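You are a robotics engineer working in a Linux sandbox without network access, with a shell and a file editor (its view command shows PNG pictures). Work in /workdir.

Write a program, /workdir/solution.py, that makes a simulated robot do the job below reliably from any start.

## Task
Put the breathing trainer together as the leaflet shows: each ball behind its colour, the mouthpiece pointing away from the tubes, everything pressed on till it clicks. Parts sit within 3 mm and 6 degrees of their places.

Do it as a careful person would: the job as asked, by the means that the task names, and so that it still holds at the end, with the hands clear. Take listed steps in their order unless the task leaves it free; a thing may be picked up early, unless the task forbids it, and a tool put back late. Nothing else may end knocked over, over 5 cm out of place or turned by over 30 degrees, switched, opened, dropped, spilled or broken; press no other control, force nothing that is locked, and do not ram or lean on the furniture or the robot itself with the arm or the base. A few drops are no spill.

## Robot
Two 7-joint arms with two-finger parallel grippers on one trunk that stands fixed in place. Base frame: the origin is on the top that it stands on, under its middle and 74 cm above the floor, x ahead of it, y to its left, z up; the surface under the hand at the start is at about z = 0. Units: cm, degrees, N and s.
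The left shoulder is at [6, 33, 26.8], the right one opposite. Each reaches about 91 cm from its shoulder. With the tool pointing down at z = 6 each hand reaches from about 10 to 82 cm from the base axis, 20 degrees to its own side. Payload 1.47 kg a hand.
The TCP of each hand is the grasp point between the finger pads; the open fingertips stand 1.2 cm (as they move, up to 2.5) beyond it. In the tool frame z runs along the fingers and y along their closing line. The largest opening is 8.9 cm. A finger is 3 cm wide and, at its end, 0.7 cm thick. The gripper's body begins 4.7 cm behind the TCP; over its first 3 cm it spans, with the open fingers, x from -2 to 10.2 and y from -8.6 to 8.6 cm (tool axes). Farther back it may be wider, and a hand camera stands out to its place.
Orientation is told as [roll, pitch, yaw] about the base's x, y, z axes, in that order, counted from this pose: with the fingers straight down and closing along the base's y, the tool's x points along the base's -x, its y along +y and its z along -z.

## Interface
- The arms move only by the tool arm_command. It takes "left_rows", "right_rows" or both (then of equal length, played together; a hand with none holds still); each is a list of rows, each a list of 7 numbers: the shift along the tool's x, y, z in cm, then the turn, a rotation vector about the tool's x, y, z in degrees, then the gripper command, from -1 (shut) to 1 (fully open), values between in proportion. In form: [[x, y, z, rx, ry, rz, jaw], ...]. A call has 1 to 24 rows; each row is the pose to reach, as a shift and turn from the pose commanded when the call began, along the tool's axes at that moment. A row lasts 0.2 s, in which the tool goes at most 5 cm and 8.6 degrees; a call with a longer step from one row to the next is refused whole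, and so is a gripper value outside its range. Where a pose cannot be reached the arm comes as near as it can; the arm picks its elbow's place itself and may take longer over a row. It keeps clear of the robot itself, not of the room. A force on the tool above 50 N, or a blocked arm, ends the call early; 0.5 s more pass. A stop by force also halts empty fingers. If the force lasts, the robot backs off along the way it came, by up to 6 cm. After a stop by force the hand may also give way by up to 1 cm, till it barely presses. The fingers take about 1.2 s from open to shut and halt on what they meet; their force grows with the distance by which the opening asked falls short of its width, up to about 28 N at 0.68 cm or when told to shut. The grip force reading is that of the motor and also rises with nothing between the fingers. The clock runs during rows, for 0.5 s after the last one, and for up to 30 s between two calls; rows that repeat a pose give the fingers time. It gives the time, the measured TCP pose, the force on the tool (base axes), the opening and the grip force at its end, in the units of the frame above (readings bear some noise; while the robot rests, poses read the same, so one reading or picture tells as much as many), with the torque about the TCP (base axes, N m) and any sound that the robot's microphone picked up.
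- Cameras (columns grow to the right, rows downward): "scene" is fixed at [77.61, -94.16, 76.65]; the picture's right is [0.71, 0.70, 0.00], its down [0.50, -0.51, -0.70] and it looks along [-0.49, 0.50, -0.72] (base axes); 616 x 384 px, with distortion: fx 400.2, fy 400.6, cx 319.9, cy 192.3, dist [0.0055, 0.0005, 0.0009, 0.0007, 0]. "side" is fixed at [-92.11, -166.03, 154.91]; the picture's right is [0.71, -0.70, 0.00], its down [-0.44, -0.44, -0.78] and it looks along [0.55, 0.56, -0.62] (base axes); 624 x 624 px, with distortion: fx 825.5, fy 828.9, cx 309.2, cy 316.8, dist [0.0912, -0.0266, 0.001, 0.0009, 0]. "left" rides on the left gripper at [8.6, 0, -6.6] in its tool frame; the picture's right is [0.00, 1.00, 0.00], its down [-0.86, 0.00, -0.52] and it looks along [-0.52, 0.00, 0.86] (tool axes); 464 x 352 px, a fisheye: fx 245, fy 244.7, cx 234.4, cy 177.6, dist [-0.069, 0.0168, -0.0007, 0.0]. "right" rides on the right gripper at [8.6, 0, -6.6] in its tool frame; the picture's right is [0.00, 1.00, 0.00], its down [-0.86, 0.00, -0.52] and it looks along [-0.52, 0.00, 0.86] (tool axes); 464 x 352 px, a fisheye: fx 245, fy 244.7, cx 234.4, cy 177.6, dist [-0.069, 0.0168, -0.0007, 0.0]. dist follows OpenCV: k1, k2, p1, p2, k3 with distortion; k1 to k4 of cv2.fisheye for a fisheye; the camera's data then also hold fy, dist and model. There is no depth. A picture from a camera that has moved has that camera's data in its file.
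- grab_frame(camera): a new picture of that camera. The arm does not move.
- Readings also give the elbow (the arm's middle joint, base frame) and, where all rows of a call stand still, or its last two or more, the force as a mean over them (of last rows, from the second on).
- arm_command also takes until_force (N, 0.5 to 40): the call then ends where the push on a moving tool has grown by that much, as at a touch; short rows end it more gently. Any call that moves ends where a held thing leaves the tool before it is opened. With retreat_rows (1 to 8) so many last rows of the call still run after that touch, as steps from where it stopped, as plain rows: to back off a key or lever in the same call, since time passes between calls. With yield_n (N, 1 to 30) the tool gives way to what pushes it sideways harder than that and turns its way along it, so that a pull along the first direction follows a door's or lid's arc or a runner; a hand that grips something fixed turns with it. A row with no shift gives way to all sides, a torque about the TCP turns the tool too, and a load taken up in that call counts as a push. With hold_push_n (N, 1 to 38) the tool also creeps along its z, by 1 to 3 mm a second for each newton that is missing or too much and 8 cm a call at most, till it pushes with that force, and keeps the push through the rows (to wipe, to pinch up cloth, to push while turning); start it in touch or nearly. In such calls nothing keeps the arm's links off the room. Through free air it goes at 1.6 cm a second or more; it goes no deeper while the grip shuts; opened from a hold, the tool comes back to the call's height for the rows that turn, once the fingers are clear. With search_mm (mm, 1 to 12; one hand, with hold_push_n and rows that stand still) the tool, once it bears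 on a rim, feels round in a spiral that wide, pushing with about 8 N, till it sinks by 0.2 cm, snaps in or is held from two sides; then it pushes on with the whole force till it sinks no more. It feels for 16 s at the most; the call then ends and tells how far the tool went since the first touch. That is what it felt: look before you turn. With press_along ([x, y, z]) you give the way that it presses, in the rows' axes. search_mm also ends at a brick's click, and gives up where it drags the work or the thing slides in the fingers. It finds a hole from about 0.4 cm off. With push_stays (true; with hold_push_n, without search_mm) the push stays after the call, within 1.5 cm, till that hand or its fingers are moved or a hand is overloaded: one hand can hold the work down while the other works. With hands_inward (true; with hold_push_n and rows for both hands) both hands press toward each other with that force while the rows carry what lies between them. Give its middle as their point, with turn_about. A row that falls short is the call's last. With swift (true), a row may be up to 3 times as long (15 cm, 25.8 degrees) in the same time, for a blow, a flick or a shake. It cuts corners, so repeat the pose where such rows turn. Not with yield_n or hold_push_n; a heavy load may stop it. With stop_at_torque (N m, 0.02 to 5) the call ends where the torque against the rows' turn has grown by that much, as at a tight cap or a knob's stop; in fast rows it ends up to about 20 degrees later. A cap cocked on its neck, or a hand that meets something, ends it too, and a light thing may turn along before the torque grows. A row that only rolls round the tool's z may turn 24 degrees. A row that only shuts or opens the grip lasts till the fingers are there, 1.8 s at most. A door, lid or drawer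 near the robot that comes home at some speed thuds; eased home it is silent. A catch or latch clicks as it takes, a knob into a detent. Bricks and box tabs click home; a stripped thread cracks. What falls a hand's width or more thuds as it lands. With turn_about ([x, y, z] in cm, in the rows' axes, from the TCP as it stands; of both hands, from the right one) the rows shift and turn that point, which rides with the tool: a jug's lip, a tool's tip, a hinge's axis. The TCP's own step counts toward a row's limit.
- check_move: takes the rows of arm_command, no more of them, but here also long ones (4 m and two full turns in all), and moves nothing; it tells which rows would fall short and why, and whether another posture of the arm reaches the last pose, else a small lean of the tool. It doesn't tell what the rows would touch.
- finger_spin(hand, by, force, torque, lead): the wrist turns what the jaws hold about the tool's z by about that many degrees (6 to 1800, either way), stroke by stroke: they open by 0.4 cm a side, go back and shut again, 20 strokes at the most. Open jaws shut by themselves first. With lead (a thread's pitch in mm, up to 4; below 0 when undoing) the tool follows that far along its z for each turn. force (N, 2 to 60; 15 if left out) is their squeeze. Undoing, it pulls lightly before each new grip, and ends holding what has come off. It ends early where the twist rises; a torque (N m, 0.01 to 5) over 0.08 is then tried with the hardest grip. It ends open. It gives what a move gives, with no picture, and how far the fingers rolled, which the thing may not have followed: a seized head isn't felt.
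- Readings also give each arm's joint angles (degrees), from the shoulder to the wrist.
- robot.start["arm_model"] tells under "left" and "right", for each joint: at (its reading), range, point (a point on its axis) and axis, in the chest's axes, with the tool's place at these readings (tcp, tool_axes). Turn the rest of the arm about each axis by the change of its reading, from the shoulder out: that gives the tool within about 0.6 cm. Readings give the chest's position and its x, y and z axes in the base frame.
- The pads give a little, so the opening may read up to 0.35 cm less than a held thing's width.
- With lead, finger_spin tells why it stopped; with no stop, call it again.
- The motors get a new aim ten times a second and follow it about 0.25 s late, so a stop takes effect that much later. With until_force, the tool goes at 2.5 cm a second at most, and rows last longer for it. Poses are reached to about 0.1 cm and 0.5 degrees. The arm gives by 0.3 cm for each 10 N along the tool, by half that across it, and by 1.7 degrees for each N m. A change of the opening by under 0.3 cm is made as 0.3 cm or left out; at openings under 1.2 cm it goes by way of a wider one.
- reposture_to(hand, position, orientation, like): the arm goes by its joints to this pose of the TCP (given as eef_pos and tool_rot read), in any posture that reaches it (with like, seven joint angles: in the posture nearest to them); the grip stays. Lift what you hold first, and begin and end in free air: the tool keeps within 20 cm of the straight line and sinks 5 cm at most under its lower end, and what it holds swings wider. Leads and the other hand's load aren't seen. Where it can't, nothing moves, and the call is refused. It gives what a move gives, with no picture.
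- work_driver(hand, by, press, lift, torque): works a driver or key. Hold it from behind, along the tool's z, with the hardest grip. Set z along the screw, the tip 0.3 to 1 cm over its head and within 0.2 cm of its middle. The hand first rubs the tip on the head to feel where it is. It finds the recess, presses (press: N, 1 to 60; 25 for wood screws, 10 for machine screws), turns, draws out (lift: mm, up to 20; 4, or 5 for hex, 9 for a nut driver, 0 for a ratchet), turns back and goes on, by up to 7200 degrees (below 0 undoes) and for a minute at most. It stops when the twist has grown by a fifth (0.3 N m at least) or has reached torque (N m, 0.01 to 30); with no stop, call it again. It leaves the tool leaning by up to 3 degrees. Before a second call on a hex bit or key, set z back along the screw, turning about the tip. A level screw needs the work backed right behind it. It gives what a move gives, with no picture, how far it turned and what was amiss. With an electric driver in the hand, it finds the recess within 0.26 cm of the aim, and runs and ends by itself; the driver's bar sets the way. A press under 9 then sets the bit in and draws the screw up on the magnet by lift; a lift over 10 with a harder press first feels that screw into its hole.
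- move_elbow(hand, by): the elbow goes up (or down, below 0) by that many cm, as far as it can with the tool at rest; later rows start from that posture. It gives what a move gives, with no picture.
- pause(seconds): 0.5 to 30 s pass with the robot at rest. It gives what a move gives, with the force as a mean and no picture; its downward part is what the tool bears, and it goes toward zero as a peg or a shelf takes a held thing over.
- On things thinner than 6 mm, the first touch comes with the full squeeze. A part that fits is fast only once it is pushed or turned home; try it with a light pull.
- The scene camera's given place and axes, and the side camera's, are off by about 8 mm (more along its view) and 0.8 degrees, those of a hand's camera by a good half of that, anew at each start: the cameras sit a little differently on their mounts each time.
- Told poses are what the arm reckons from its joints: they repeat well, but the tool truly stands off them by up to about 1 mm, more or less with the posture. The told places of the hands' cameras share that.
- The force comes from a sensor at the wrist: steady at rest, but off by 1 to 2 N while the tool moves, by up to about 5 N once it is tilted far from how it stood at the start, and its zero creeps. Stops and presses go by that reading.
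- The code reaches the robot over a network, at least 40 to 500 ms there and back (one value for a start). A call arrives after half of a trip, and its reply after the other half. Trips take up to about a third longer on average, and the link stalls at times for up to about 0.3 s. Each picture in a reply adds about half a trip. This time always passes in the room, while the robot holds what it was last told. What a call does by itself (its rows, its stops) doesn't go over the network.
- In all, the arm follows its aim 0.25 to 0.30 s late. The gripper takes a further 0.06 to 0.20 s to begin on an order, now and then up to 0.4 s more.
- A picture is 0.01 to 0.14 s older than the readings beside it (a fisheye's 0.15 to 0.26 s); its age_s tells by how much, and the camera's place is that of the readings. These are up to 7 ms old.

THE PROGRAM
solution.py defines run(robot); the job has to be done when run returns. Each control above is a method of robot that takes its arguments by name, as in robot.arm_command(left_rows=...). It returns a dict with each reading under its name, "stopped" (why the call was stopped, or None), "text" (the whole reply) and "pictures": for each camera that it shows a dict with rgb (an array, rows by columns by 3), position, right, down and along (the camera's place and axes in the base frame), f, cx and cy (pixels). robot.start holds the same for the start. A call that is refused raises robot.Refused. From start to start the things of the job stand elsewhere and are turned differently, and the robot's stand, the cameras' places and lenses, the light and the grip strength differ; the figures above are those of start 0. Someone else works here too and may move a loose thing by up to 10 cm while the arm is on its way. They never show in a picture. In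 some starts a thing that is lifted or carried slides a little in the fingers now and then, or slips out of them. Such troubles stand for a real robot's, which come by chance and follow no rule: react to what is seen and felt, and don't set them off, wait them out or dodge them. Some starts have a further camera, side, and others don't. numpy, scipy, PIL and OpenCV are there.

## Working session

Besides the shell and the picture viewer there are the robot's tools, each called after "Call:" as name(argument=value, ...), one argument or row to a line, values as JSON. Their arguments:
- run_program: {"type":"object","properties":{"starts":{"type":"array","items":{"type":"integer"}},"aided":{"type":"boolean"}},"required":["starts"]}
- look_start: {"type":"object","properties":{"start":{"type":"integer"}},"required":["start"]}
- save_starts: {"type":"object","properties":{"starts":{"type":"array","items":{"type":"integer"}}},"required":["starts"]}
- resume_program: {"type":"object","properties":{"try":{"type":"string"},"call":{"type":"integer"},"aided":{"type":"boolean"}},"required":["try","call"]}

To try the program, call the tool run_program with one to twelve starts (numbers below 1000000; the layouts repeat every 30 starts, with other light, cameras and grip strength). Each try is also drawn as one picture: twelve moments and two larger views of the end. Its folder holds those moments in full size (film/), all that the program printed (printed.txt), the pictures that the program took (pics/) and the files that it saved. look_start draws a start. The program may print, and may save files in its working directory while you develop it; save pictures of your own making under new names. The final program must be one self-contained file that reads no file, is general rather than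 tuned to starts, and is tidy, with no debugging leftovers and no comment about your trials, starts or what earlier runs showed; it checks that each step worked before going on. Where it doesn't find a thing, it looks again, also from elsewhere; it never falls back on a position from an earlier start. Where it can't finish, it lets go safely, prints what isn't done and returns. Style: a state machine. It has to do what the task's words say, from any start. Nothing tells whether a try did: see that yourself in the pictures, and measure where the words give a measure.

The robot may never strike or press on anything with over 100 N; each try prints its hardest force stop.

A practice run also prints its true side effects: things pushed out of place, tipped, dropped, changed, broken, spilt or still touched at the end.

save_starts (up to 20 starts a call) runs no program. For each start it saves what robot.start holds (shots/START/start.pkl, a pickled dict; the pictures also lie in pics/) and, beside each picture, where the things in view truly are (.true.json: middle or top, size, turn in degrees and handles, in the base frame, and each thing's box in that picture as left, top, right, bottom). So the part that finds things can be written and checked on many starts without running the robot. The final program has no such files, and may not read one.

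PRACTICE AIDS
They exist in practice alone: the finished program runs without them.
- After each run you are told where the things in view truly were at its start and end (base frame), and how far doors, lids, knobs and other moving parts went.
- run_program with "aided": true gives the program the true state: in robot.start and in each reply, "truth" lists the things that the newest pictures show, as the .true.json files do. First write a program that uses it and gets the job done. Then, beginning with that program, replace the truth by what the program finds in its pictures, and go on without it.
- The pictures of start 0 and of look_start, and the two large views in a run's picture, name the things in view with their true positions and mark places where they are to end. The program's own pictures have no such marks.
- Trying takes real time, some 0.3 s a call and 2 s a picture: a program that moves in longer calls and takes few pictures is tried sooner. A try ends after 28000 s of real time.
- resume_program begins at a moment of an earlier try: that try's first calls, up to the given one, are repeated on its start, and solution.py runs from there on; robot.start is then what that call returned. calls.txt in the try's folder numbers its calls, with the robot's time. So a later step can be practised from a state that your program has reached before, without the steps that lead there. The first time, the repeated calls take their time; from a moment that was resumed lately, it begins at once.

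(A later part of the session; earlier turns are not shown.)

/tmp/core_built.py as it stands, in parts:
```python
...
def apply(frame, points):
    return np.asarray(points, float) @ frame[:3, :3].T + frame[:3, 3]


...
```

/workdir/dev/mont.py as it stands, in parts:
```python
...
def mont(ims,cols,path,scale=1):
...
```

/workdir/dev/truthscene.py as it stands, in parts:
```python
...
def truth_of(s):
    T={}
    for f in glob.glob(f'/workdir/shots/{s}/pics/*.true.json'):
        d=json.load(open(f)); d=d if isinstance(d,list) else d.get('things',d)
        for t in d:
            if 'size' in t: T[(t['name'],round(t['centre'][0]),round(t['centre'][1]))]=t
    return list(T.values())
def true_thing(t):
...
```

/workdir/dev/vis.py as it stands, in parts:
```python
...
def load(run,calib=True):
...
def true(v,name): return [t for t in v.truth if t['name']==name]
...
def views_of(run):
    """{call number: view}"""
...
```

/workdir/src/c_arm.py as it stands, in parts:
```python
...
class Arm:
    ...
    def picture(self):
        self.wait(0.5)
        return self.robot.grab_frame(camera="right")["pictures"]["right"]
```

```bash
cd /workdir/dev && cat hook_log.py sum.py replay.py vis.py core.py ed.py slides.py build.py
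```

```text
import pickle, time, traceback
class Recorder:
    def __init__(s, robot):
        s.r=robot; s.start=robot.start; s.Refused=robot.Refused; s.f=open('calls.pkl','wb'); s.n=0; s.last=robot.start; s.truth=robot.start.get('truth') or []
        pickle.dump(robot.start,s.f)
    def __getattr__(s,name):
        def call(**kw):
            s.n+=1
            try: r=getattr(s.r,name)(**kw)
            except s.Refused as e:
                pickle.dump((name,kw,str(e)),s.f); s.f.flush(); raise
            pickle.dump((name,kw,{k:v for k,v in r.items() if k!='pictures' or name=='grab_frame'}),s.f); s.f.flush()
            s.last=r
            if name=='grab_frame': s.truth=r.get('truth') or []
            return r
        return call
LOG=open('log.txt','w')
def L(*a): print(*a,file=LOG,flush=True)
TN={'base':'trainer base','tray':'peg drainer','tube':'clear tube','cover':'trainer cover','filter':'air filter'}
TC={'base':(0,0,6.85),'tray':(0,0,1),'tube':(0,0,5.75),'cover':(0,0,.9),'filter':(0,0,1.92),'mouthpiece':(0,-1.05,1.55)}
def f2(v): return '['+' '.join('%.2f'%x for x in v)+']'
def terr(kind,F,axes=np.eye(3)):
    c=apply(F,TC.get(kind.name,(0,0,0))); T=[t for t in REC.truth if t['name']==TN.get(kind.name,kind.name)]
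    if not T: return 'at '+f2(c)
    t=min(T,key=lambda t:norm(c-t['centre']))
    return 'err '+f2((c-t['centre'])@axes)+(' dyaw %.1f'%wrap(bearing(F[:3,0])-t['yaw']) if not kind.form and t['tilt']<20 else '')+(' tilt %.1f/%d'%(between(F[:3,2],UP),t['tilt']) if kind.form!='ball' and kind.name!='base' else '')
def wrapf(owner,name,after):
    f=getattr(owner,name) if not isinstance(owner,dict) else owner[name]
    def g(*a,**k):
        r=f(*a,**k); after(r,*a,**k); return r
    if isinstance(owner,dict): owner[name]=g
    else: setattr(owner,name,g)
LASTFIT=[]; _bc=ball_colour
wrapf(globals(),'fit_shape',lambda r,*a,**k:LASTFIT.append(r))
def scores(n): 
    s=' '.join('%.2f/%d'%(f.score,f.seen) for f in LASTFIT[-n:]); LASTFIT.clear(); return s
wrapf(Scene,'track',lambda r,s,t,v:L('   track',t.kind.name,r,scores(3),terr(t.kind,t.pose)))
wrapf(Scene,'spot',lambda r,s,k,v,a:L('   spot',k.name,len(v),'views',f2(sorted([f.score for f in LASTFIT],reverse=True)[:5]),scores(1)and'',[terr(k,t.pose) for t in r[:4]]))
wrapf(Scene,'misfit',lambda r,s,st,v:L('   misfit',st.name,scores(1),f2(r[1]),terr(st.kind,r[0].pose)))
wrapf(Scene,'map_table',lambda r,s,v:L('   leaflet',f2(apply(s.leaflet.frame,(-6,-20,-15.5))),s.leaflet is not UNKNOWN_LEAFLET))
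def dmove(h,a,b):
    return f2(np.r_[apply(b,h.grip.point)-apply(a,h.grip.point),np.degrees(Rotation.from_matrix(b[:3,:3]@a[:3,:3].T).as_rotvec())])
_init=Hold.__init__; _upd=Hold.update
def hinit(h,route,frame,v,bl):
    _init(h,route,frame,v,bl); L('   hold0',scores(1),'%.2f'%h.first_match,'bias',dmove(h,h.pose,h.bias@h.pose),terr(h.kind,v.tool@h.pose,v.tool[:3,:3]))
def hupd(h,v,bl):
    LASTFIT.clear(); old=h.pose; m=h._match(v,bl); _upd(h,v,bl); n=len(LASTFIT)
    if not n: return L('   hold same',m and '%.2f'%m,terr(h.kind,v.tool@h.pose,v.tool[:3,:3]),'n',REC.n)
    f=LASTFIT[0]; LASTFIT.clear(); n=(n,round(float(m),2))
    L('   hold',n,'%.2f/%d'%(f.score,f.seen),'saw',dmove(h,old,inv(h.bias)@inv(v.tool)@f.pose),'' if old is h.pose else 'SLID '+dmove(h,old,h.pose),'gap',JOB.arm.gap,terr(h.kind,v.tool@h.pose,v.tool[:3,:3]),'n',REC.n)
Hold.__init__=hinit; Hold.update=hupd
wrapf(globals(),'ball_colour',lambda r,f,v:L('   ballcolour %.3f'%r,'others',f2([_bc(JOB.base.pose@s.seat,v) for s in JOB.steps[3:6]]),terr(JOB.step.kind,f)))
wrapf(globals(),'plan_next',lambda r,*a:L('   plan',r and (r.thing.kind.name,r.to_seat,'lean %d>%d cost %.1f'%(between(r.route.pick.tool[:3,2],-UP),between(r.route.place.tool[:3,2],-UP),r.route.cost),f2(r.route.pick.part[:3,3]),f2(r.route.place.part[:3,3]))))
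wrapf(Arm,'sink',lambda r,a,*b:L('   sink',r,f2(b),'short',f2(apply(a.tool,JOB.hold.pose[:3,3])-apply(JOB.aim(),JOB.hold.pose[:3,3])) if JOB.hold else f2(a.tool[:3,3]),'F',REC.last['right_ft_force'],'CLICK' if 'heard' in REC.last['text'] else '',re.findall('heard:.*',REC.last['text']),'n',REC.n))
wrapf(Arm,'feel_in',lambda r,a,f:L('   feel',f,'short',f2(apply(a.tool,JOB.hold.pose[:3,3])-apply(JOB.aim(),JOB.hold.pose[:3,3])),'went',re.findall('first touch: (.*)',REC.last['text']),re.findall('heard:.*',REC.last['text']),(REC.last['stopped'] or '')[31:90],'t',REC.last['t'],'n',REC.n))
wrapf(Arm,'close_on',lambda r,a,w:L('   closed',a.gap,REC.last['right_finger_force'],REC.last['right_ft_force']))
wrapf(Job,'study_base',lambda r,j:L('   lens',f2(step_between(np.eye(4),j.lens.offset)),f2(j.lens.cast),terr(BASE,j.base.pose),[s.name for s in j.steps[3:6]]))
def logged(name):
    f=getattr(Job,name)
    def g(s):
        L(name.upper(),'call',REC.n,'t',REC.last.get('t'),'cpu %.0f'%time.process_time()); LASTFIT.clear()
        try: return f(s)
        except Exception as e:
            L('   !!',type(e).__name__,e,'| call',REC.n,'tool',f2(s.arm.tool[:3,3]),'gap',s.arm.gap,REC.last.get('stopped'),REC.last.get('right_ft_force'))
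            if not isinstance(e,(Trouble,REC.Refused)): L(traceback.format_exc())
            raise
    setattr(Job,name,g)
for st in State:
    if st is not State.DONE: logged(st.name.lower())
def run(robot):
    global REC,JOB
    REC=Recorder(robot); JOB=Job(REC); JOB.run()
import sys,glob,re
for d in sorted(glob.glob(f'/workdir/runs/{sys.argv[1]}*')):
    try: L=open(d+'/log.txt').read().split('\n')
    except FileNotFoundError: continue
    out=[]; 
    for l in L:
        m=re.match(r"   plan \('([a-z ]+)', (\w+)",l)
        if m: out.append('| '+m[1][:3]+('' if m[2]=='True' else '>'))
        m=re.match(r'   (sink|feel) (True |False )?(\[.*?\]|\d+) short \[(.*?)\]',l)
        if m and '2.50' not in m[3]: out.append(('f' if m[1]=='feel' else 'P' if float(m[3].strip('[]').split()[1])>10 else 't')+('%.2f'%float(m[4].split()[2]))+('*' if 'snap' in l else ''))
        if 'SLID' in l: out.append('SLID')
        if '!!' in l: out.append('!!'+re.sub(r'Trouble (the )?','',l[6:].split('|')[0]).strip()[:38]+'@'+re.search(r'call (\d+)',l)[1])
    print(d.split('/')[-1],' '.join(out)[:int(sys.argv[2]) if len(sys.argv)>2 else 900])
from vis import *
from truthscene import true_thing
KN={'tube':'clear tube','cover':'trainer cover','filter':'air filter','base':'trainer base'}
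def episodes(run):
    """(kind name, [pick views], [held views]) from a log"""
    V=views_of(run); txt=open(f'/workdir/runs/{run}/log.txt').read().split('\n'); out=[]; cur=None
    for i,l in enumerate(txt):
        m=re.match(r"   plan \('([a-z ]+)'",l)
        if m: name=m[1]
        m=re.match(r'PICK call (\d+)',l)
        if m: n0=int(m[1])
        if l.startswith('   hold0'):
            ns=[n for n in V if n>n0][:3]; cur=(name,[V[n] for n in ns[:2]],[V[ns[2]]]); out.append(cur)
        m=re.match(r'   hold .* n (\d+)$',l)
        if m: cur[2].append(V[int(m[1])])
    return out
def near_true(v,name):
    T=true(v,KN.get(name,name))
    return min(T,key=lambda t:norm(apply(inv(v.tool),t['centre'])-(0,0,4))) if T else None
def true_blockers(v,but):
    out=[]
    for t in v.truth:
        th=t is not but and true_thing(t)
        if th and th.kind is not TRAY: out+=bodies_at(th.pose,th.kind.shape)
    return out
def common(run):
    E=np.array([m.split() for m in re.findall(r'track base True .* err \[(.*?)\]',open(f'/workdir/runs/{run}/log.txt').read())],float)
    return np.median(E,0)
from core import *
import pickle,glob
from mont import mont
def load(run,calib=True):
    L=pickle.load(open(f'/workdir/runs/{run}/log.pkl','rb'))
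    for e in L:
        if 'tool' not in e: e['tool']=pose(e['p'],e['R'])
    lens=Lens.__new__(Lens); lens.mount=CAMERA.copy(); lens.offset=np.eye(4)
    V=[View(e['pic'],lens,e['gap']) for e in L]
    for v,e in zip(V,L): v.tag=e['tag']; v.truth=e['truth']; v.gap=e['gap']
    px=np.vstack([v.picture['rgb'][v.usable>0][::20] for v in V])+1.
    c=px/px.mean(1,keepdims=True); lens.cast=np.median(c,0)
    for k in range(3): lens.cast=np.median(c[norm(c-lens.cast,axis=1)<.06],0)
    return V,lens
def true(v,name): return [t for t in v.truth if t['name']==name]
def draw(v,items,scale=3,crop=None,blockers=()):
    im=(v.picture['rgb']/v.lens.cast).clip(0,255).astype(np.uint8); im=cv2.resize(im,None,fx=scale,fy=scale,interpolation=cv2.INTER_CUBIC); P=[]
    for shape,F in items:
        for piece in shape:
            if not piece.channel: continue
            pts,px,n=edge_samples(piece,shape,F,v,list(blockers))
            if not len(px): continue
            o=edge_offsets(v,piece,px,n,3); P.append(px)
            for u,d in zip(px,o): cv2.circle(im,tuple(((u+.5)*scale-.5).round().astype(int)),1,(0,255,0) if abs(d)<1 else (255,0,255) if d==d else (255,0,0),-1)
    if crop and P:
        P=np.vstack(P); c=((P.min(0)+P.max(0))/2*scale).astype(int); x=np.clip(c[0]-crop//2,0,im.shape[1]-crop); y=np.clip(c[1]-crop//2,0,im.shape[0]-crop); im=im[y:y+crop,x:x+crop]
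    return im
def yaw(F): return bearing(F[:3,0])
FLAT=(1,1,0,0,0,10)
from scipy.spatial import cKDTree
def outline(piece,F,v):
    a,b,o=piece.edges(apply(inv(F),v.camera[:3,3]))
    if not len(a): return None
    n=np.maximum(2,(norm(b-a,axis=1)/.15).astype(int)); i=np.repeat(np.arange(len(a)),n); t=np.concatenate([(np.arange(k)+.5)/k for k in n])
    P=a[i]+(b-a)[i]*t[:,None]; h,ah,ou=v.pixels(apply(F,[P,P+.01*unit((b-a)[i]),P+.01*o[i]]))
    N=unit((ah-h)[:,::-1]*(1,-1)); N*=np.where(((ou-h)*N).sum(1)<0,-1,1)[:,None]
    return h,N
def tune(fn,p,free,groups,iters=4,spans=(6,4,3,2),sig=.3,bias=False):
    if bias:
        f0=fn; free=list(free)+[len(p)]; p=list(p)+[0.]
        def fn(p):
            S=f0(p[:-1])
            for s in S: s.bias=p[-1]*isinstance(s,Body)
            return S
    """groups: dicts with views,pose,freedom,calib,(pivot),(blockers)"""
    p=np.array(p,float); p0=p.copy()
    for it in range(iters):
        S=fn(p); M=[]; span=spans[min(it,len(spans)-1)]
        for g in groups:
            m=[]
            for v in g['views']:
                for k,piece in enumerate(S):
                    if not piece.channel: continue
                    pts,px,n=edge_samples(piece,S,g['pose'],v,g.get('blockers',[]))
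                    if len(px):
                        o=edge_offsets(v,piece,px,n,span); ok=o==o
                        if ok.any(): m.append((v,k,(px+n*o[:,None])[ok]))
            M.append(m)
        def moved(g,d):
            pv=g.get('pivot',pose(g['pose'][:3,3])); return pv@small_move(d[:6])@inv(pv)@g['pose']
        def res(S,g,m,d):
            lens=g['views'][0].lens; o=lens.offset; lens.offset=o@small_move(d[6:]); F=moved(g,d); r=[]
            for v,k,u in m:
                h,N=outline(S[k],F,v); j=cKDTree(h).query(u)[1]; r.append(((h[j]-u)*N[j]).sum(1)+getattr(S[k],'bias',0))
            lens.offset=o; return np.concatenate(r)
        z=np.zeros(12); nf=len(free); H=np.zeros((nf+12*len(groups),)*2); b=np.zeros(len(H)); R=[]
        SS=[fn(p+.02*np.eye(len(p))[k]*(20 if abs(p[k])>11.9 and k==5 else 1)) for k in free]; sc=np.array([(20 if abs(p[k])>11.9 and k==5 else 1) for k in free])
        for gi,(g,m) in enumerate(zip(groups,M)):
            r=res(S,g,m,z); R.append(r); sp=np.r_[g['freedom'],np.ones(6)*.4*g.get('calib',0)]
            J=[(res(s,g,m,z)-r)/.02 for s in SS]+[(res(S,g,m,.02*np.eye(12)[k])-r)/.02 if sp[k] else 0*r for k in range(12)]
            J=np.array(J).T; w=1/(1+(4*r/span)**2); ix=np.r_[np.arange(nf),nf+12*gi+np.arange(12)]
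            H[np.ix_(ix,ix)]+=J.T*w@J; b[ix]+=J.T*w@r; H[ix[nf:],ix[nf:]]+=1/np.maximum(sp,1e-3)**2
        H[np.arange(nf),np.arange(nf)]+=1/sig**2
        d=-np.linalg.solve(H,b); p[free]+=d[:nf]*sc
        for gi,g in enumerate(groups):
            x=d[nf+12*gi:nf+12*gi+12]; g['pose']=moved(g,x); l=g['views'][0].lens; l.offset=l.offset@small_move(x[6:])
        R=np.concatenate(R)
        if it==iters-1: print(it,len(R),'med|r| %.3f'%np.median(abs(R)),p)
    return p
def calls(run):
    f=open(f'/workdir/runs/{run}/calls.pkl','rb'); C=[]
    while True:
        try: C.append(pickle.load(f))
        except EOFError: return C
def views_of(run):
    """{call number: view}"""
    C=calls(run); lens=Lens(C[0]); txt=open(f'/workdir/runs/{run}/log.txt').read()
    m=re.search(r'lens \[(.*?)\] \[(.*?)\]',txt)
    if m: lens.offset=small_move(np.array(m[1].split(),float)); lens.cast=np.array(m[2].split(),float)
    V={}; gap=8.9
    for n,c in enumerate(C[1:],1):
        if isinstance(c[2],str): continue
        gap=c[2].get('right_finger_gap',gap)
        if c[0]=='grab_frame':
            v=V[n]=View(c[2]['pictures']['right'],lens,gap); v.truth=c[2].get('truth'); v.gap=gap; v.n=n; v.run=run
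    return V
import sys; sys.path.insert(0,'/workdir/dev')
import build
open('/tmp/core_built.py','w').write(build.source())
exec(compile(build.source(),'/tmp/core_built.py','exec'))
np.set_printoptions(precision=2,suppress=True,linewidth=160)
def sub(f,a,b,n=1):
    f='/workdir/'+(f if '/' in f else 'src/'+f)
    s=open(f).read(); assert s.count(a)>=1,(f,a); open(f,'w').write(s.replace(a,b) if n==0 else s.replace(a,b,n))
def cut(f,a,b,new=''):
    f='/workdir/'+(f if '/' in f else 'src/'+f)
    s=open(f).read(); i=s.index(a); j=s.index(b,i) if b else len(s); open(f,'w').write(s[:i]+new+s[j:])
from vis import *
import sys
NAMES=('clear tube','red ball','yellow ball','green ball','trainer cover','air filter','mouthpiece')
def scan(run):
    C=calls(run); held=None; out=[]; pos={}
    for n,c in enumerate(C[1:],1):
        if isinstance(c[2],str): continue
        r=c[2]
        if 'right_eef_pos' in r: tool=tool_pose(r,'right'); gap=r['right_finger_gap']; grip=r['right_finger_force']
        if 'heard' in r.get('text','') and 'snap' not in r['text']: out.append(f"  n{n} {c[0]} {re.findall('heard:.*',r['text'])} z{tool[2,3]:.0f}")
        if r.get('stopped') and 'as much as was asked' not in r['stopped']: out.append(f"  n{n} {c[0]} STOP {r['stopped'][:110]}")
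        if not (grip>15 and gap>1.5): held=None
        elif c[0]=='grab_frame' and r.get('truth'):
            T=[t for t in r['truth'] if t['name'] in NAMES]
            if not T: continue
            t=min(T,key=lambda t:norm(apply(inv(tool),t['centre'])-(0,0,2))); p=apply(inv(tool),t['centre'])
            if norm(p)>8: continue
            if held is None: held=(p,t['name'],n)
            elif norm(p-held[0])>0.28: out.append(f"  n{n} {t['name']} slid {p-held[0]} since n{held[2]} tilt {t['tilt']} up-in-tool {UP@tool[:3,:3]}"); held=(p,t['name'],n)
            else: held=(held[0],held[1],n)
    return out
for run in sys.argv[1:]:
    print(run); print('\n'.join(scan(run)[:14]))
import sys,glob
def source(hooks=()):
    s=''.join(open(f).read() for f in sorted(glob.glob('/workdir/src/*.py')))
    for h in hooks: s+='\n'+open(f'/workdir/dev/hook_{h}.py').read()
    return s
if __name__=='__main__':
    out='/workdir/solution.py'
    open(out,'w').write(source(sys.argv[1:]).rstrip()+'\n')
```

```bash
cd /workdir && python3 dev/sum.py 018 1500; ls runs/018_start56 runs/018_start56/pics | head -40
```

```text
018_start31 | tub SLID t0.45 P-0.10* | tub SLID t0.51 P0.57 t0.51 t0.54 t0.50 t0.54 t0.51 t0.55 t0.50 t0.56 t0.54 t0.55 !!tube did not find its seat@127 SLID t0.52 P-0.09* | tub t0.54 P0.03* | red | yel | gre SLID SLID | cov SLID t0.44 P0.15 f0.04* | fil t0.94 P0.03* | mou t0.99 P0.04*
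018_start32 | tub t0.66 P0.63 t0.63 t0.66 t0.68 t0.64 t0.66 t0.65 t0.67 t0.66 t0.65 t0.67 !!tube did not find its seat@100 t0.50 P-0.05* | tub t0.60 P0.04* | tub t0.70 P0.69 t0.69 t0.11 P0.00* | red SLID | yel | gre | cov t0.63 P0.59 f-0.03* | fil !!there is no clear way for the arm@313 !!there is no clear way for the arm@315 !!there is no clear way for the arm@317 !!there is no clear way for the arm@319 !!there is no clear way for the arm@321 !!there is no clear way for the arm@323 !!there is no clear way for the arm@325 !!there is no clear way for the arm@327 !!there is no clear way for the arm@329 !!there is no clear way for the arm@331 !!there is no clear way for the arm@333
018_start37 | tub t0.09 P-0.02* | tub t0.10 P-0.00* | tub !!tube is not where it was@99 !!tube is not where it was@123 !!tube is not where it was@147 | tub !!tube is not where it was@178 | bas> | tub> !!tube is not where it was@213 | tub t0.11 P-0.02* | red | yel | gre | cov t0.10 P0.10 f0.00* | fil t0.91 P0.03* | mou> !!there is no place to put the mouthpiec@403 !!there is no place to put the mouthpiec@405 !!there is no place to put the mouthpiec@407 !!there is no place to put the mouthpiec@409 !!there is no place to put the mouthpiec@411 !!there is no place to put the mouthpiec@413 !!there is no place to put the mouthpiec@415 !!there is no place to put the mouthpiec@417 !!there is no place to put the mouthpiec@419 !!there is no place to put the mouthpiec@421 !!there is no place to put the mouthpiec@423
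018_start49 | bas> | tub t0.67 P0.64 t0.70 t0.66 t0.13 P-0.02* | tub t0.53 P0.01* | tub t0.15 P0.03* | red | yel SLID | gre !!hand met something on its way down@230 | gre | cov t0.17 P0.05* | fil t1.13 P0.17 f0.14 P-0.33* | mou> | mou t0.96 P0.51 f0.02*
018_start56 | bas> | tub !!Dropped the part slipped out of the fi@86 P15.53* | tub SLID SLID t0.54 P-0.01* | bas> | tub> !!tube is not where it was@156 | tub !!tube is not where it was@197 | bas> | tub> !!tube is not where it was@232 | tub !!tube is not where it was@263 | tub !!tube is not where it was@294 | tub !!tube is not where it was@328 | tub !!tube is not where it was@360 | tub !!tube is not where it was@391 | tub !!tube is not where it was@422
018_start57 | tub t0.52 P0.03* | tub t0.12 P-0.06* | tub t0.15 P0.03* | red | yel | gre SLID | cov t0.51 P0.47 f0.05* | fil t0.18 P0.06* | mou t0.92 P0.41 f0.51 P-0.01 !!mouthpiece did not go home@302 t0.36 P-0.11 f-0.13 P-0.09 !!there is no clear way for the arm@367 !!there is no clear way for the arm@407 !!there is no clear way for the arm@447 !!there is no clear way for the arm@487 !!there is no clear way for the arm@527 !!there is no clear way for the arm@567 !!there is no clear way for the arm@607 !!there is no clear way for the arm@647 !!there is no clear way for the arm@687 !!there is no clear way for the arm@727
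runs/018_start56:
calls.pkl
calls.txt
film
film.png
log.txt
pics
printed.txt
solution.py

runs/018_start56/pics:
000_left.json
000_left.png
000_right.json
000_right.png
000_scene.json
000_scene.png
000_side.json
000_side.png
010_right.json
010_right.png
014_right.json
014_right.png
017_right.json
017_right.png
021_right.json
021_right.png
025_right.json
025_right.png
028_right.json
028_right.png
033_right.json
033_right.png
037_right.json
037_right.png
041_right.json
041_right.png
045_right.json
045_right.png
049_right.json
```

```bash
cd /workdir && sed -n 1,140p runs/018_start56/log.txt | cut -c1-260
```

```text
PREPARE call 0 t 0.0 cpu 0
SURVEY call 5 t 12.5 cpu 0
   leaflet [44.25 -41.25 0.00] True
   spot base 6 views [0.99 0.58 0.20 0.15 0.15]  ['err [0.08 0.21 -0.05] dyaw -0.6']
CHOOSE call 23 t None cpu 2
STUDY_BASE call 23 t None cpu 2
   spot tray 6 views [1.00 0.99 0.98 0.97 0.95]  ['err [-0.09 0.07 0.00] dyaw -0.1 tilt 0.0/0', 'err [6.20 37.64 0.00] dyaw -88.0 tilt 0.0/0']
   spot cover 6 views [0.91 0.90 0.46 0.45 0.45]  ['err [-0.19 0.13 0.00] dyaw 0.4 tilt 0.0/0']
   spot filter 6 views [0.50 0.46 0.26 0.26 0.20]  []
   spot mouthpiece 6 views [0.87 0.86 0.45 0.45 0.39]  ['err [-0.07 0.10 0.05] tilt 94.0/94']
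   spot red ball 6 views [1.00 1.00 1.00 1.00 0.40]  ['err [-0.15 0.06 -0.05]']
   spot yellow ball 6 views [0.93 0.93 0.93 0.93 0.21]  ['err [-0.06 0.03 0.00]']
   spot green ball 6 views [1.00 1.00 1.00 1.00 0.58]  ['err [-0.10 0.01 0.00]']
   lens [0.27 0.10 -0.76 0.02 -0.02 0.24] [1.07 1.00 0.93] err [-0.04 0.05 -0.05] dyaw -0.4 ['red ball', 'yellow ball', 'green ball']
CHOOSE call 36 t None cpu 10
FIND call 36 t None cpu 10
   spot filter 2 views [0.97 0.96 0.14 0.11 0.08]  []
   spot tube 2 views [1.00 1.00 1.00 0.97 0.65]  ['err [-0.13 0.02 0.00] tilt 0.0/0', 'err [-0.11 0.03 0.00] tilt 0.0/0']
CHOOSE call 42 t None cpu 12
   plan ('base', False, 'lean 0>0 cost 0.1', '[22.36 -52.15 0.00]', '[3.00 -63.00 0.00]')
PICK call 42 t None cpu 15
   track base True 0.91/205 0.91/205 err [-0.03 -0.00 -0.05] dyaw -0.4
   track base True 0.88/209 0.88/415 0.90/416 err [-0.03 -0.01 -0.05] dyaw -0.4
   closed 2.6 28.1 [0.1, 0.0, 0.5]
   hold0 0.93/207 1.00 bias [0.14 0.12 0.03 0.31 0.30 0.12] err [-0.19 -0.14 0.04] dyaw -0.5
CARRY call 55 t 115.0 cpu 15
   hold same 1.00 err [-0.23 -0.12 0.01] dyaw -0.4 n 57
SET_DOWN call 58 t 119.7 cpu 15
   hold same 1.00 err [-0.26 0.03 0.08] dyaw -0.0 n 60
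   hold same 1.00 err [-0.30 0.09 -0.01] dyaw 0.0 n 63
   sink True [1.30 2.50] short [0.02 -0.02 0.03] F [0.2, -0.4, -1.5]  [] n 65
CHOOSE call 67 t 134.7 cpu 15
   plan ('tube', True, 'lean 0>0 cost 0.3', '[29.37 -31.58 0.65]', '[0.60 -67.90 1.65]')
PICK call 67 t 134.7 cpu 18
   track tube True 0.82/34 err [-0.05 -0.01 0.00] tilt 0.0/0
   track tube True 0.80/54 0.80/87 0.77/88 err [-0.02 0.02 0.00] tilt 0.0/0
   closed 2.73 28.3 [0.6, 0.0, 0.2]
   hold0 0.84/60 0.91 bias [0.09 0.08 -0.01 0.15 -0.11 0.00] err [-0.07 -0.16 -0.01] tilt 0.1/0
CARRY call 80 t 162.7 cpu 18
   hold same 0.89 err [-0.08 -0.13 -0.03] tilt 0.1/0 n 82
ALIGN call 83 t 168.2 cpu 18
   hold same 0.87 err [-0.19 -0.03 -0.07] tilt 0.2/0 n 85
   track base True 0.92/192 0.92/192 err [-0.06 0.10 -0.05] dyaw 0.1
   !! Dropped the part slipped out of the fingers | call 86 tool [0.55 -67.83 22.83] gap 0.0 stopped in row 3 (right hand): the held thing left the tool; the commanded pose is now the measured one [0.2, -0.2, 0.3]
RECOVER call 86 t 172.8 cpu 18
CHOOSE call 86 t 172.8 cpu 18
CHECK call 86 t 172.8 cpu 18
   track base True 0.99/232 0.99/232 err [-0.11 0.07 -0.05] dyaw 0.0
   misfit tube behind the red dot 0.51/97 [-0.07 0.18 0.03 0.46 0.14 0.00] err [-0.24 0.01 -0.07] tilt 0.5/0
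PUSH_HOME call 89 t None cpu 18
   sink True [1.57 36.00] short [0.52 -68.54 15.53] F [0.0, 1.4, 3.2] CLICK ['heard: snap'] n 93
CHOOSE call 94 t 195.9 cpu 19
   plan ('tube', True, 'lean 0>0 cost 0.2', '[29.59 -25.57 0.65]', '[0.49 -64.14 1.65]')
PICK call 94 t 195.9 cpu 21
   track tube True 0.65/34 err [-0.08 -0.01 0.00] tilt 0.0/0
   track tube True 0.72/54 0.70/88 0.70/88 err [-0.04 0.01 0.00] tilt 0.0/0
   closed 2.73 28.2 [0.0, -0.2, 0.2]
   hold0 0.85/60 0.85 bias [0.14 0.06 -0.01 -0.34 -0.02 0.00] err [-0.13 -0.22 -0.04] tilt 0.2/0
CARRY call 107 t 224.7 cpu 21
   hold (1, 0.0) 0.87/60 saw [-0.04 0.00 -0.28 0.00 0.58 0.00] SLID [-0.04 0.00 -0.28 0.00 0.58 0.00] gap 2.69 err [-0.06 -0.12 -0.02] tilt 0.5/0 n 109
ALIGN call 110 t 230.4 cpu 21
   hold (1, 0.04) 0.83/61 saw [-0.05 0.00 -0.09 0.00 1.05 0.01] SLID [-0.05 0.00 -0.09 0.00 1.05 0.01] gap 2.69 err [-0.21 0.05 -0.01] tilt 0.8/1 n 112
   track base True 1.00/149 1.00/149 err [-0.10 0.07 -0.05] dyaw -0.0
   hold same 0.94 err [-0.27 -0.00 -0.00] tilt 0.4/1 n 115
   track base True 0.93/140 0.96/288 0.97/288 err [-0.10 0.07 -0.05] dyaw -0.0
PRESS_ON call 115 t None cpu 22
   sink True [1.85 6.00] short [0.01 -0.03 0.54] F [0.4, -0.1, 0.1]  [] n 118
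   sink True [0.64 21.00] short [0.01 -0.07 -0.01] F [0.8, 2.1, 2.5] CLICK ['heard: snap'] n 119
CHOOSE call 121 t 255.3 cpu 22
FIND call 121 t 255.3 cpu 22
   spot filter 2 views [0.97 0.97 0.28 0.21 0.12]  []
   spot tube 2 views [0.87 0.87 0.75 0.67 0.59]  ['err [6.59 -0.37 -6.00] tilt 90.0/0', 'err [-1.91 -0.14 -6.00] tilt 90.0/0']
CHOOSE call 127 t None cpu 23
   plan ('base', False, 'lean 0>0 cost 0.1', '[2.90 -63.03 0.00]', '[30.00 -48.00 0.00]')
PICK call 127 t None cpu 23
   track base True 0.79/156 0.79/156 err [-0.06 0.04 -0.05] dyaw 0.2
   track base True 0.84/154 0.81/312 0.81/312 err [-0.07 0.05 -0.05] dyaw 0.2
   closed 2.6 28.1 [0.8, -0.3, 0.3]
   hold0 0.88/179 0.89 bias [0.20 0.11 0.05 0.78 -0.24 0.10] err [-0.22 0.11 0.03] dyaw 0.2
CARRY call 140 t 286.5 cpu 24
   hold same 0.93 err [-0.23 0.09 0.00] dyaw 0.2 n 142
SET_DOWN call 143 t 292.0 cpu 24
   hold same 0.93 err [-0.22 0.07 0.05] dyaw 0.1 n 145
   hold same 0.96 err [-0.22 0.03 0.05] dyaw -0.3 n 148
   sink True [1.30 2.50] short [0.03 -0.01 0.03] F [-0.3, -0.3, -2.0]  [] n 150
CHOOSE call 152 t 307.1 cpu 24
   plan ('tube', False, 'lean 40>50 cost 7.0', '[7.10 -58.82 1.40]', '[9.00 -63.00 0.00]')
PICK call 152 t 307.1 cpu 42
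   track tube False 0.02/141 err [-18.51 -13.37 -6.00] tilt 90.0/0
   !! Trouble the tube is not where it was | call 156 tool [7.07 -69.48 19.06] gap 4.33 None None
RECOVER call 156 t None cpu 42
CHOOSE call 156 t None cpu 42
FIND call 156 t None cpu 42
   spot filter 2 views [0.08 0.08 0.06 0.05 0.04]  []
   spot tube 2 views [0.88 0.85 0.03 0.03]  []
   spot filter 6 views [0.98 0.98 0.94 0.91 0.91]  []
   spot tube 6 views [1.00 1.00 0.94 0.94 0.93]  []
   spot filter 1 views [0.09 0.08 0.07 0.04 0.02]  []
   spot tube 1 views [0.08 0.05 0.04 0.03 0.02]  []
   spot filter 1 views [0.14 0.06 0.05 0.05 0.03]  []
   spot tube 1 views [0.00 0.00]  []
   spot filter 1 views [0.16 0.12 0.00 0.00 0.00]  []
   spot tube 1 views [0.92 0.23 0.17 0.10 0.08]  []
   spot filter 1 views [0.99 0.99 0.30 0.29 0.24]  []
   spot tube 1 views [1.00 0.58 0.49 0.48 0.46]  ['err [-0.66 -11.93 -1.65] tilt 0.0/0']
CHOOSE call 193 t None cpu 52
   plan ('tube', True, 'lean 0>0 cost 0.4', '[24.94 -63.13 0.00]', '[29.27 -44.46 1.65]')
PICK call 193 t None cpu 55
   track tube False 0.09/34 err [-0.66 -11.93 -1.65] tilt 0.0/0
   !! Trouble the tube is not where it was | call 197 tool [24.96 -63.15 26.76] gap 4.33 None None
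RECOVER call 197 t None cpu 55
CHOOSE call 197 t None cpu 55
FIND call 197 t None cpu 55
   spot filter 2 views [0.95 0.92 0.60 0.55 0.19]  ['err [-0.06 0.13 0.02] tilt 0.0/0']
   spot tube 2 views [0.89 0.85 0.67 0.58 0.46]  ['err [1.00 -2.37 -6.00] tilt 90.0/0']
CHOOSE call 203 t None cpu 57
   plan ('base', False, 'lean 0>0 cost 0.1', '[30.00 -48.00 0.00]', '[3.00 -63.00 0.00]')
PICK call 203 t None cpu 57
   track base True 0.90/168 0.90/168 err [-0.10 0.13 -0.05] dyaw -0.4
   track base True 0.86/169 0.87/336 0.87/336 err [-0.11 0.11 -0.05] dyaw -0.4
   closed 2.6 27.8 [1.0, -0.3, 0.7]
   hold0 0.87/181 0.95 bias [0.13 0.06 0.00 0.24 -0.18 -0.09] err [-0.08 0.12 0.06] dyaw -0.4
CARRY call 216 t 440.8 cpu 57
   hold same 0.90 err [-0.11 0.06 0.08] dyaw -0.5 n 218
SET_DOWN call 219 t 446.3 cpu 57
   hold same 0.90 err [-0.22 -0.00 0.07] dyaw -0.3 n 221
   hold same 0.90 err [-0.21 0.06 0.10] dyaw 0.2 n 224
   sink True [1.30 2.50] short [0.07 0.02 0.03] F [-0.2, -0.2, -2.3]  [] n 226
CHOOSE call 228 t 461.6 cpu 57
   plan ('tube', False, 'lean 40>50 cost 7.1', '[21.58 -50.76 1.40]', '[27.00 -54.00 0.00]')
PICK call 228 t 461.6 cpu 75
   track tube False 0.01/130 err [25.90 10.53 -6.00] tilt 90.0/0
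   !! Trouble the tube is not where it was | call 232 tool [30.91 -55.96 19.06] gap 4.33 None None
RECOVER call 232 t None cpu 75
CHOOSE call 232 t None cpu 75
FIND call 232 t None cpu 75
   spot tube 2 views [1.00 1.00 0.95 0.95 0.69]  []
   spot tube 6 views [1.00 1.00 1.00 1.00 1.00]  []
   spot tube 1 views [0.98 0.76 0.35 0.34 0.32]  ['err [30.38 1.55 -1.65] tilt 0.0/0']
CHOOSE call 259 t None cpu 83
```

View /workdir/runs/018_start56/film.png

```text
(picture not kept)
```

```bash
cd /workdir && grep -n -E "spot|FIND|plan|!!" runs/018_start37/log.txt | cut -c1-250 | head -70; cat dev/truthscene.py dev/t_find.py dev/mont.py; python3 - <<'E'
import json
for t in json.load(open('/workdir/shots/26/pics/000_scene.true.json')): print(t)
E
```

```text
4:   spot base 6 views [0.89 0.88 0.23 0.20 0.17]  ['err [0.70 -0.40 -0.05] dyaw -0.4']
7:   spot tray 6 views [1.00 0.99 0.97 0.95 0.88]  ['err [-0.03 -0.07 -0.00] dyaw -0.2 tilt 0.0/0', 'err [30.18 -19.59 0.00] dyaw -2.6 tilt 0.0/0', 'err [-0.05 -4.30 0.00] dyaw -0.3 tilt 0.0/0']
8:   spot cover 6 views [0.87 0.86 0.44 0.44 0.37]  ['err [-0.12 -0.06 0.00] dyaw -0.1 tilt 0.0/0']
9:   spot filter 6 views [0.51 0.49 0.23 0.14 0.12]  []
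10:   spot mouthpiece 6 views [0.91 0.89 0.51 0.46 0.37]  ['err [-0.15 -0.10 0.05] tilt 94.0/94']
11:   spot red ball 6 views [1.00 1.00 1.00 1.00 0.53]  ['err [-0.11 -0.10 0.00]']
12:   spot yellow ball 6 views [0.95 0.95 0.87 0.87 0.21]  ['err [-0.02 -0.12 0.00]']
13:   spot green ball 6 views [1.00 1.00 1.00 1.00 0.00]  ['err [-0.05 -0.11 0.00]']
16:FIND call 36 t None cpu 10
17:   spot filter 2 views [0.94 0.93 0.13 0.07 0.07]  []
18:   spot tube 2 views [1.00 1.00 1.00 1.00 1.00]  ['err [0.01 -0.07 0.00] tilt 0.0/0', 'err [-0.01 -0.12 0.00] tilt 0.0/0', 'err [7.80 8.43 -0.65] tilt 0.0/0']
20:   plan ('tube', True, 'lean 0>0 cost 0.0', '[30.99 11.88 0.65]', '[34.81 -7.12 1.65]')
37:   plan ('tube', True, 'lean 0>0 cost 0.1', '[31.01 17.93 0.65]', '[30.99 -7.04 1.65]')
54:   plan ('tube', True, 'lean 0>0 cost 1.1', '[38.80 26.43 0.00]', '[27.09 -7.00 1.65]')
57:   !! Trouble the tube is not where it was | call 99 tool [38.70 25.90 26.76] gap 4.39 None None
60:FIND call 99 t None cpu 20
61:   spot filter 2 views [0.79 0.76 0.16 0.15 0.12]  []
62:   spot tube 2 views [1.00 0.88 0.88 0.35 0.34]  []
63:   spot filter 6 views [0.99 0.97 0.91 0.90 0.88]  ['err [-0.18 -0.20 0.02] tilt 0.0/0']
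64:   spot tube 6 views [1.00 1.00 1.00 1.00 1.00]  ['err [2.85 -15.28 -6.00] tilt 90.0/0']
66:   plan None
67:   !! Trouble the tube is not where it was | call 123 tool [21.53 -71.16 32.57] gap 4.39 None None
70:FIND call 123 t None cpu 36
71:   spot tube 2 views [0.98 0.98 0.85 0.85 0.16]  []
72:   spot tube 6 views [1.00 1.00 1.00 0.99 0.99]  ['err [3.48 -15.37 -6.00] tilt 90.0/0', 'err [12.34 18.86 0.00] tilt 0.0/0']
74:   plan None
75:   !! Trouble the tube is not where it was | call 147 tool [21.45 -71.12 32.62] gap 4.39 None None
78:FIND call 147 t None cpu 51
79:   spot tube 2 views [0.94 0.93 0.85 0.85 0.13]  []
80:   spot tube 6 views [1.00 1.00 1.00 1.00 0.98]  []
81:   spot tube 1 views [1.00 1.00 0.76 0.66 0.63]  ['err [0.72 -15.63 -1.65] tilt 0.0/0', 'err [2.36 -17.85 -6.00] tilt 90.0/0', 'err [0.72 -2.10 -6.00] tilt 90.0/0']
83:   plan ('tube', True, 'lean 0>0 cost 0.4', '[31.52 -22.73 0.00]', '[27.09 -7.00 1.65]')
86:   !! Trouble the tube is not where it was | call 178 tool [31.52 -22.74 26.75] gap 4.39 None None
89:FIND call 178 t None cpu 60
90:   spot tube 2 views [0.91 0.89 0.89 0.89 0.65]  ['err [0.26 -1.99 -6.00] tilt 90.0/0']
92:   plan ('base', False, 'lean 22>22 cost 1.9', '[29.87 -4.69 0.00]', '[27.00 -36.00 0.00]')
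105:   plan ('tube', False, 'lean 40>50 cost 9.0', '[25.31 -8.87 1.40]', '[33.00 -6.00 0.00]')
108:   !! Trouble the tube is not where it was | call 213 tool [36.02 -9.20 19.06] gap 4.32 None None
111:FIND call 213 t None cpu 81
112:   spot tube 2 views [1.00 1.00 1.00 1.00 0.95]  ['err [0.01 -0.03 0.00] tilt 0.0/0']
114:   plan ('tube', True, 'lean 11>11 cost 2.3', '[30.91 5.87 0.65]', '[23.46 -36.73 1.65]')
131:   plan ('red ball', True, 'lean 0>0 cost 2.1', '[22.89 5.90 1.70]', '[29.99 -40.69 14.20]')
151:   plan ('yellow ball', True, 'lean 0>0 cost 1.8', '[22.98 17.88 1.70]', '[26.69 -38.89 14.20]')
171:   plan ('green ball', True, 'lean 0>11 cost 2.2', '[22.95 11.89 1.70]', '[23.40 -36.94 14.20]')
191:   plan ('cover', True, 'lean 0>0 cost 1.3', '[38.08 -24.16 0.00]', '[25.74 -38.27 12.50]')
209:   plan ('filter', True, 'lean 22>22 cost 2.7', '[11.32 -7.70 0.00]', '[24.34 -31.16 1.55]')
226:   plan ('mouthpiece', False, 'lean 40>54 cost 12.4', '[22.33 -17.93 1.36]', '[33.00 -21.00 0.00]')
234:   !! Trouble there is no place to put the mouthpiece | call 403 tool [21.31 -15.25 18.96] gap 4.6 None None
239:   !! Trouble there is no place to put the mouthpiece | call 405 tool [21.32 -15.25 18.96] gap 4.6 None None
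244:   !! Trouble there is no place to put the mouthpiece | call 407 tool [21.32 -15.25 18.96] gap 4.6 None None
249:   !! Trouble there is no place to put the mouthpiece | call 409 tool [21.32 -15.25 18.96] gap 4.6 None None
254:   !! Trouble there is no place to put the mouthpiece | call 411 tool [21.32 -15.25 18.96] gap 4.6 None None
259:   !! Trouble there is no place to put the mouthpiece | call 413 tool [21.32 -15.25 18.96] gap 4.55 None None
264:   !! Trouble there is no place to put the mouthpiece | call 415 tool [21.32 -15.25 18.96] gap 4.55 None None
269:   !! Trouble there is no place to put the mouthpiece | call 417 tool [21.32 -15.25 18.96] gap 4.55 None None
274:   !! Trouble there is no place to put the mouthpiece | call 419 tool [21.32 -15.25 18.96] gap 4.55 None None
279:   !! Trouble there is no place to put the mouthpiece | call 421 tool [21.32 -15.25 18.96] gap 4.55 None None
284:   !! Trouble there is no place to put the mouthpiece | call 423 tool [21.32 -15.25 18.96] gap 4.55 None None
from core import *
import json,glob
def truth_of(s):
    T={}
    for f in glob.glob(f'/workdir/shots/{s}/pics/*.true.json'):
        d=json.load(open(f)); d=d if isinstance(d,list) else d.get('things',d)
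        for t in d:
            if 'size' in t: T[(t['name'],round(t['centre'][0]),round(t['centre'][1]))]=t
    return list(T.values())
def true_thing(t):
    n=t['name']; c=np.array(t['centre'],float); y=t.get('yaw',0)
    if n=='trainer base': return Thing(BASE,level(c[0],c[1],c[2]-6.85,y))
    if n=='peg drainer': return Thing(TRAY,level(c[0],c[1],0,y))
    if n=='clear tube': return Thing(TUBE,level(c[0],c[1],c[2]-5.75))
    if 'ball' in n: return Thing(BALLS[n.split()[0]],level(*c))
    if n=='trainer cover': return Thing(COVER,level(c[0],c[1],c[2]-.9,y))
    if n=='air filter': return Thing(FILTER,level(c[0],c[1],c[2]-1.92))
    if n=='mouthpiece':
        if t['tilt']>45: return Thing(MOUTHPIECE,level(c[0],c[1],0,y+171)@MOUTHPIECE.rests[1].pose)
        return Thing(MOUTHPIECE,level(*c,y)@pose((0,1.05,-1.55)))
def scene_of(s):
    sc=Scene(); T=truth_of(s); sc.leaflet=None
    for t in T:
        th=true_thing(t)
        if th: sc.loose.append(th)
        if t['name']=='leaflet':
            sheet=level(*t['centre'][:2],0,t['yaw']+90)@level(-10.3)@pose(turn=rot_y(LEAFLET_TILT))
            sc.leaflet=put(sheet,[box(12,LEAFLET_WIDTH+42,0,LEAFLET_LENGTH,6,20)])[0]
    return sc
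from vis import *
import sys,time
NAMES={'base':'trainer base','tray':'peg drainer','tube':'clear tube','cover':'trainer cover','filter':'air filter'}
for run in sys.argv[1:]:
    V,l=load(run); S=[v for v in V if v.tag=='survey']
    print('==',run)
    for K in (BASE,TRAY,COVER,FILTER,MOUTHPIECE,*BALLS.values(),TUBE):
        t0=time.time()
        tr={tuple(t['centre'][:2])+(t['yaw'],t['tilt']) for v in S for t in true(v,NAMES.get(K.name,K.name))}
        out=[]
        for ri,r in enumerate(K.rests):
            for g in likely_poses(K.shape,r,S,(-5,-92),(62,30)):
                c=g[:3,3]; vs=sorted(S,key=lambda v:apart(v.camera,g))[:3]
                f=fit_shape(K.shape,g,vs,(1,1,.3,0,0,10),spans=(6,4,2))
                out.append((f.score,f.seen,ri,f.pose))
        out.sort(key=lambda o:-o[0])
        print(K.name,'%.1fs'%(time.time()-t0),sorted(tr))
        print('    ',' | '.join('%.2f n%d r%d (%.1f %.1f %.1f %d)'%(s,n,ri,*F[:3,3],bearing(F[:3,1])-90) for s,n,ri,F in out[:5]))
import pickle,numpy as np,cv2,sys
def mont(ims,cols,path,scale=1):
    ims=[cv2.resize(i,None,fx=scale,fy=scale,interpolation=cv2.INTER_CUBIC) for i in ims]
    h=max(i.shape[0] for i in ims); w=max(i.shape[1] for i in ims)
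    rows=(len(ims)+cols-1)//cols
    W=np.zeros((rows*h,cols*w,3),np.uint8)
    for k,i in enumerate(ims):
        if i.ndim==2: i=np.dstack([i]*3)
        W[k//cols*h:k//cols*h+i.shape[0],k%cols*w:k%cols*w+i.shape[1]]=i
    cv2.imwrite(path,W[...,::-1])
time_s
things
```

```bash
cd /workdir/dev && cat > t.py <<'E'
from truthscene import *
for s in range(30):
    T=truth_of(s); tr=[t for t in T if t['name']=='peg drainer']
    if not tr: print(s,'no tray'); continue
    F=inv(true_thing(tr[0]).pose)
    print(s,np.round(tr[0]['centre'][:2]),round(tr[0]['yaw']),[ (t['name'][:3],*np.round(apply(F,t['centre']),1).tolist()) for t in sorted(T,key=lambda t:t['name']) if t['name']=='clear tube' or 'ball' in t['name']])
E
python3 t.py | tr -d "'," | cut -c1-200
cat > t2.py <<'E'
from vis import *
ims=[]
for run,ns in (('018_start56',(37,41)),('018_start37',(37,41))):
    V=views_of(run); ks=[k for k in V if 36<k<=42]; print(ks)
    for k in ks: ims.append(V[k].picture['rgb'])
mont(ims,2,'/tmp/m.png',1.6)
E
python3 t2.py
```

```text
0 no tray
1 no tray
2 [22. 15.] -59 [(cle -6.0 4.1 6.4) (cle 0.1 4.0 6.4) (cle 6.1 4.1 6.4) (gre 0.0 -4.0 1.7) (red 6.0 -4.0 1.7) (yel -6.0 -4.0 1.7)]
3 [ 33. -26.] -94 [(cle -6.0 4.0 6.4) (cle 0.0 4.0 6.4) (cle 5.9 4.0 6.4) (gre 2.0 -2.7 1.7) (red 6.0 -4.0 1.7) (yel -6.0 -4.0 1.7)]
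4 no tray
5 [16.  8.] -95 [(cle -6.0 4.0 6.4) (cle 0.0 4.0 6.4) (cle 6.1 3.9 6.4) (gre 0.0 -4.0 1.7) (red 6.1 -4.0 1.7) (yel -6.0 -4.0 1.7)]
6 no tray
7 [27. 12.] -90 [(cle -6.0 4.0 6.4) (cle 0.0 4.0 6.4) (cle 6.0 4.0 6.4) (gre 0.0 -4.0 1.7) (red 6.0 -4.0 1.7) (yel -6.0 -4.0 1.7)]
8 [ 32. -22.] -99 [(cle -6.0 4.0 6.4) (cle -0.0 4.0 6.4) (cle 6.0 4.0 6.4) (gre -0.1 -4.0 1.7) (red 5.9 -4.0 1.7) (yel -6.0 -4.0 1.7)]
9 [ 18. -11.] -69 [(cle -6.1 4.0 6.4) (cle -0.1 4.0 6.4) (cle 6.0 4.0 6.4) (gre 3.0 -4.8 1.7) (red 6.0 -4.0 1.7) (yel -6.0 -4.0 1.7)]
10 no tray
11 no tray
12 no tray
13 no tray
14 no tray
15 [16.  8.] -119 [(cle -6.1 3.9 6.4) (cle -0.0 4.0 6.4) (cle 6.0 4.1 6.4) (gre 0.0 -4.0 1.7) (red 6.0 -4.0 1.7) (yel -6.0 -4.0 1.7)]
16 no tray
17 no tray
18 [17.  8.] -97 [(cle -5.9 4.0 6.4) (cle 0.0 3.9 6.4) (cle 6.1 4.0 6.4) (gre 0.1 -4.0 1.7) (red 6.0 -4.0 1.7) (yel -6.0 -4.1 1.7)]
19 no tray
20 no tray
21 no tray
22 [15. -1.] -84 [(cle -5.9 3.9 6.4) (cle 0.0 3.9 6.4) (cle 6.1 4.0 6.4) (gre 0.1 -4.0 1.7) (red 7.4 -5.5 1.7) (yel -5.3 -6.1 1.7)]
23 no tray
24 [20. -6.] -81 [(cle -6.0 4.0 6.4) (cle -0.1 4.1 6.4) (cle 6.0 4.0 6.4) (gre -0.0 -4.0 1.7) (red -2.0 -0.3 1.7) (yel -6.0 -4.0 1.7)]
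25 no tray
26 no tray
27 no tray
28 no tray
29 no tray
[39, 42]
[39, 42]
```

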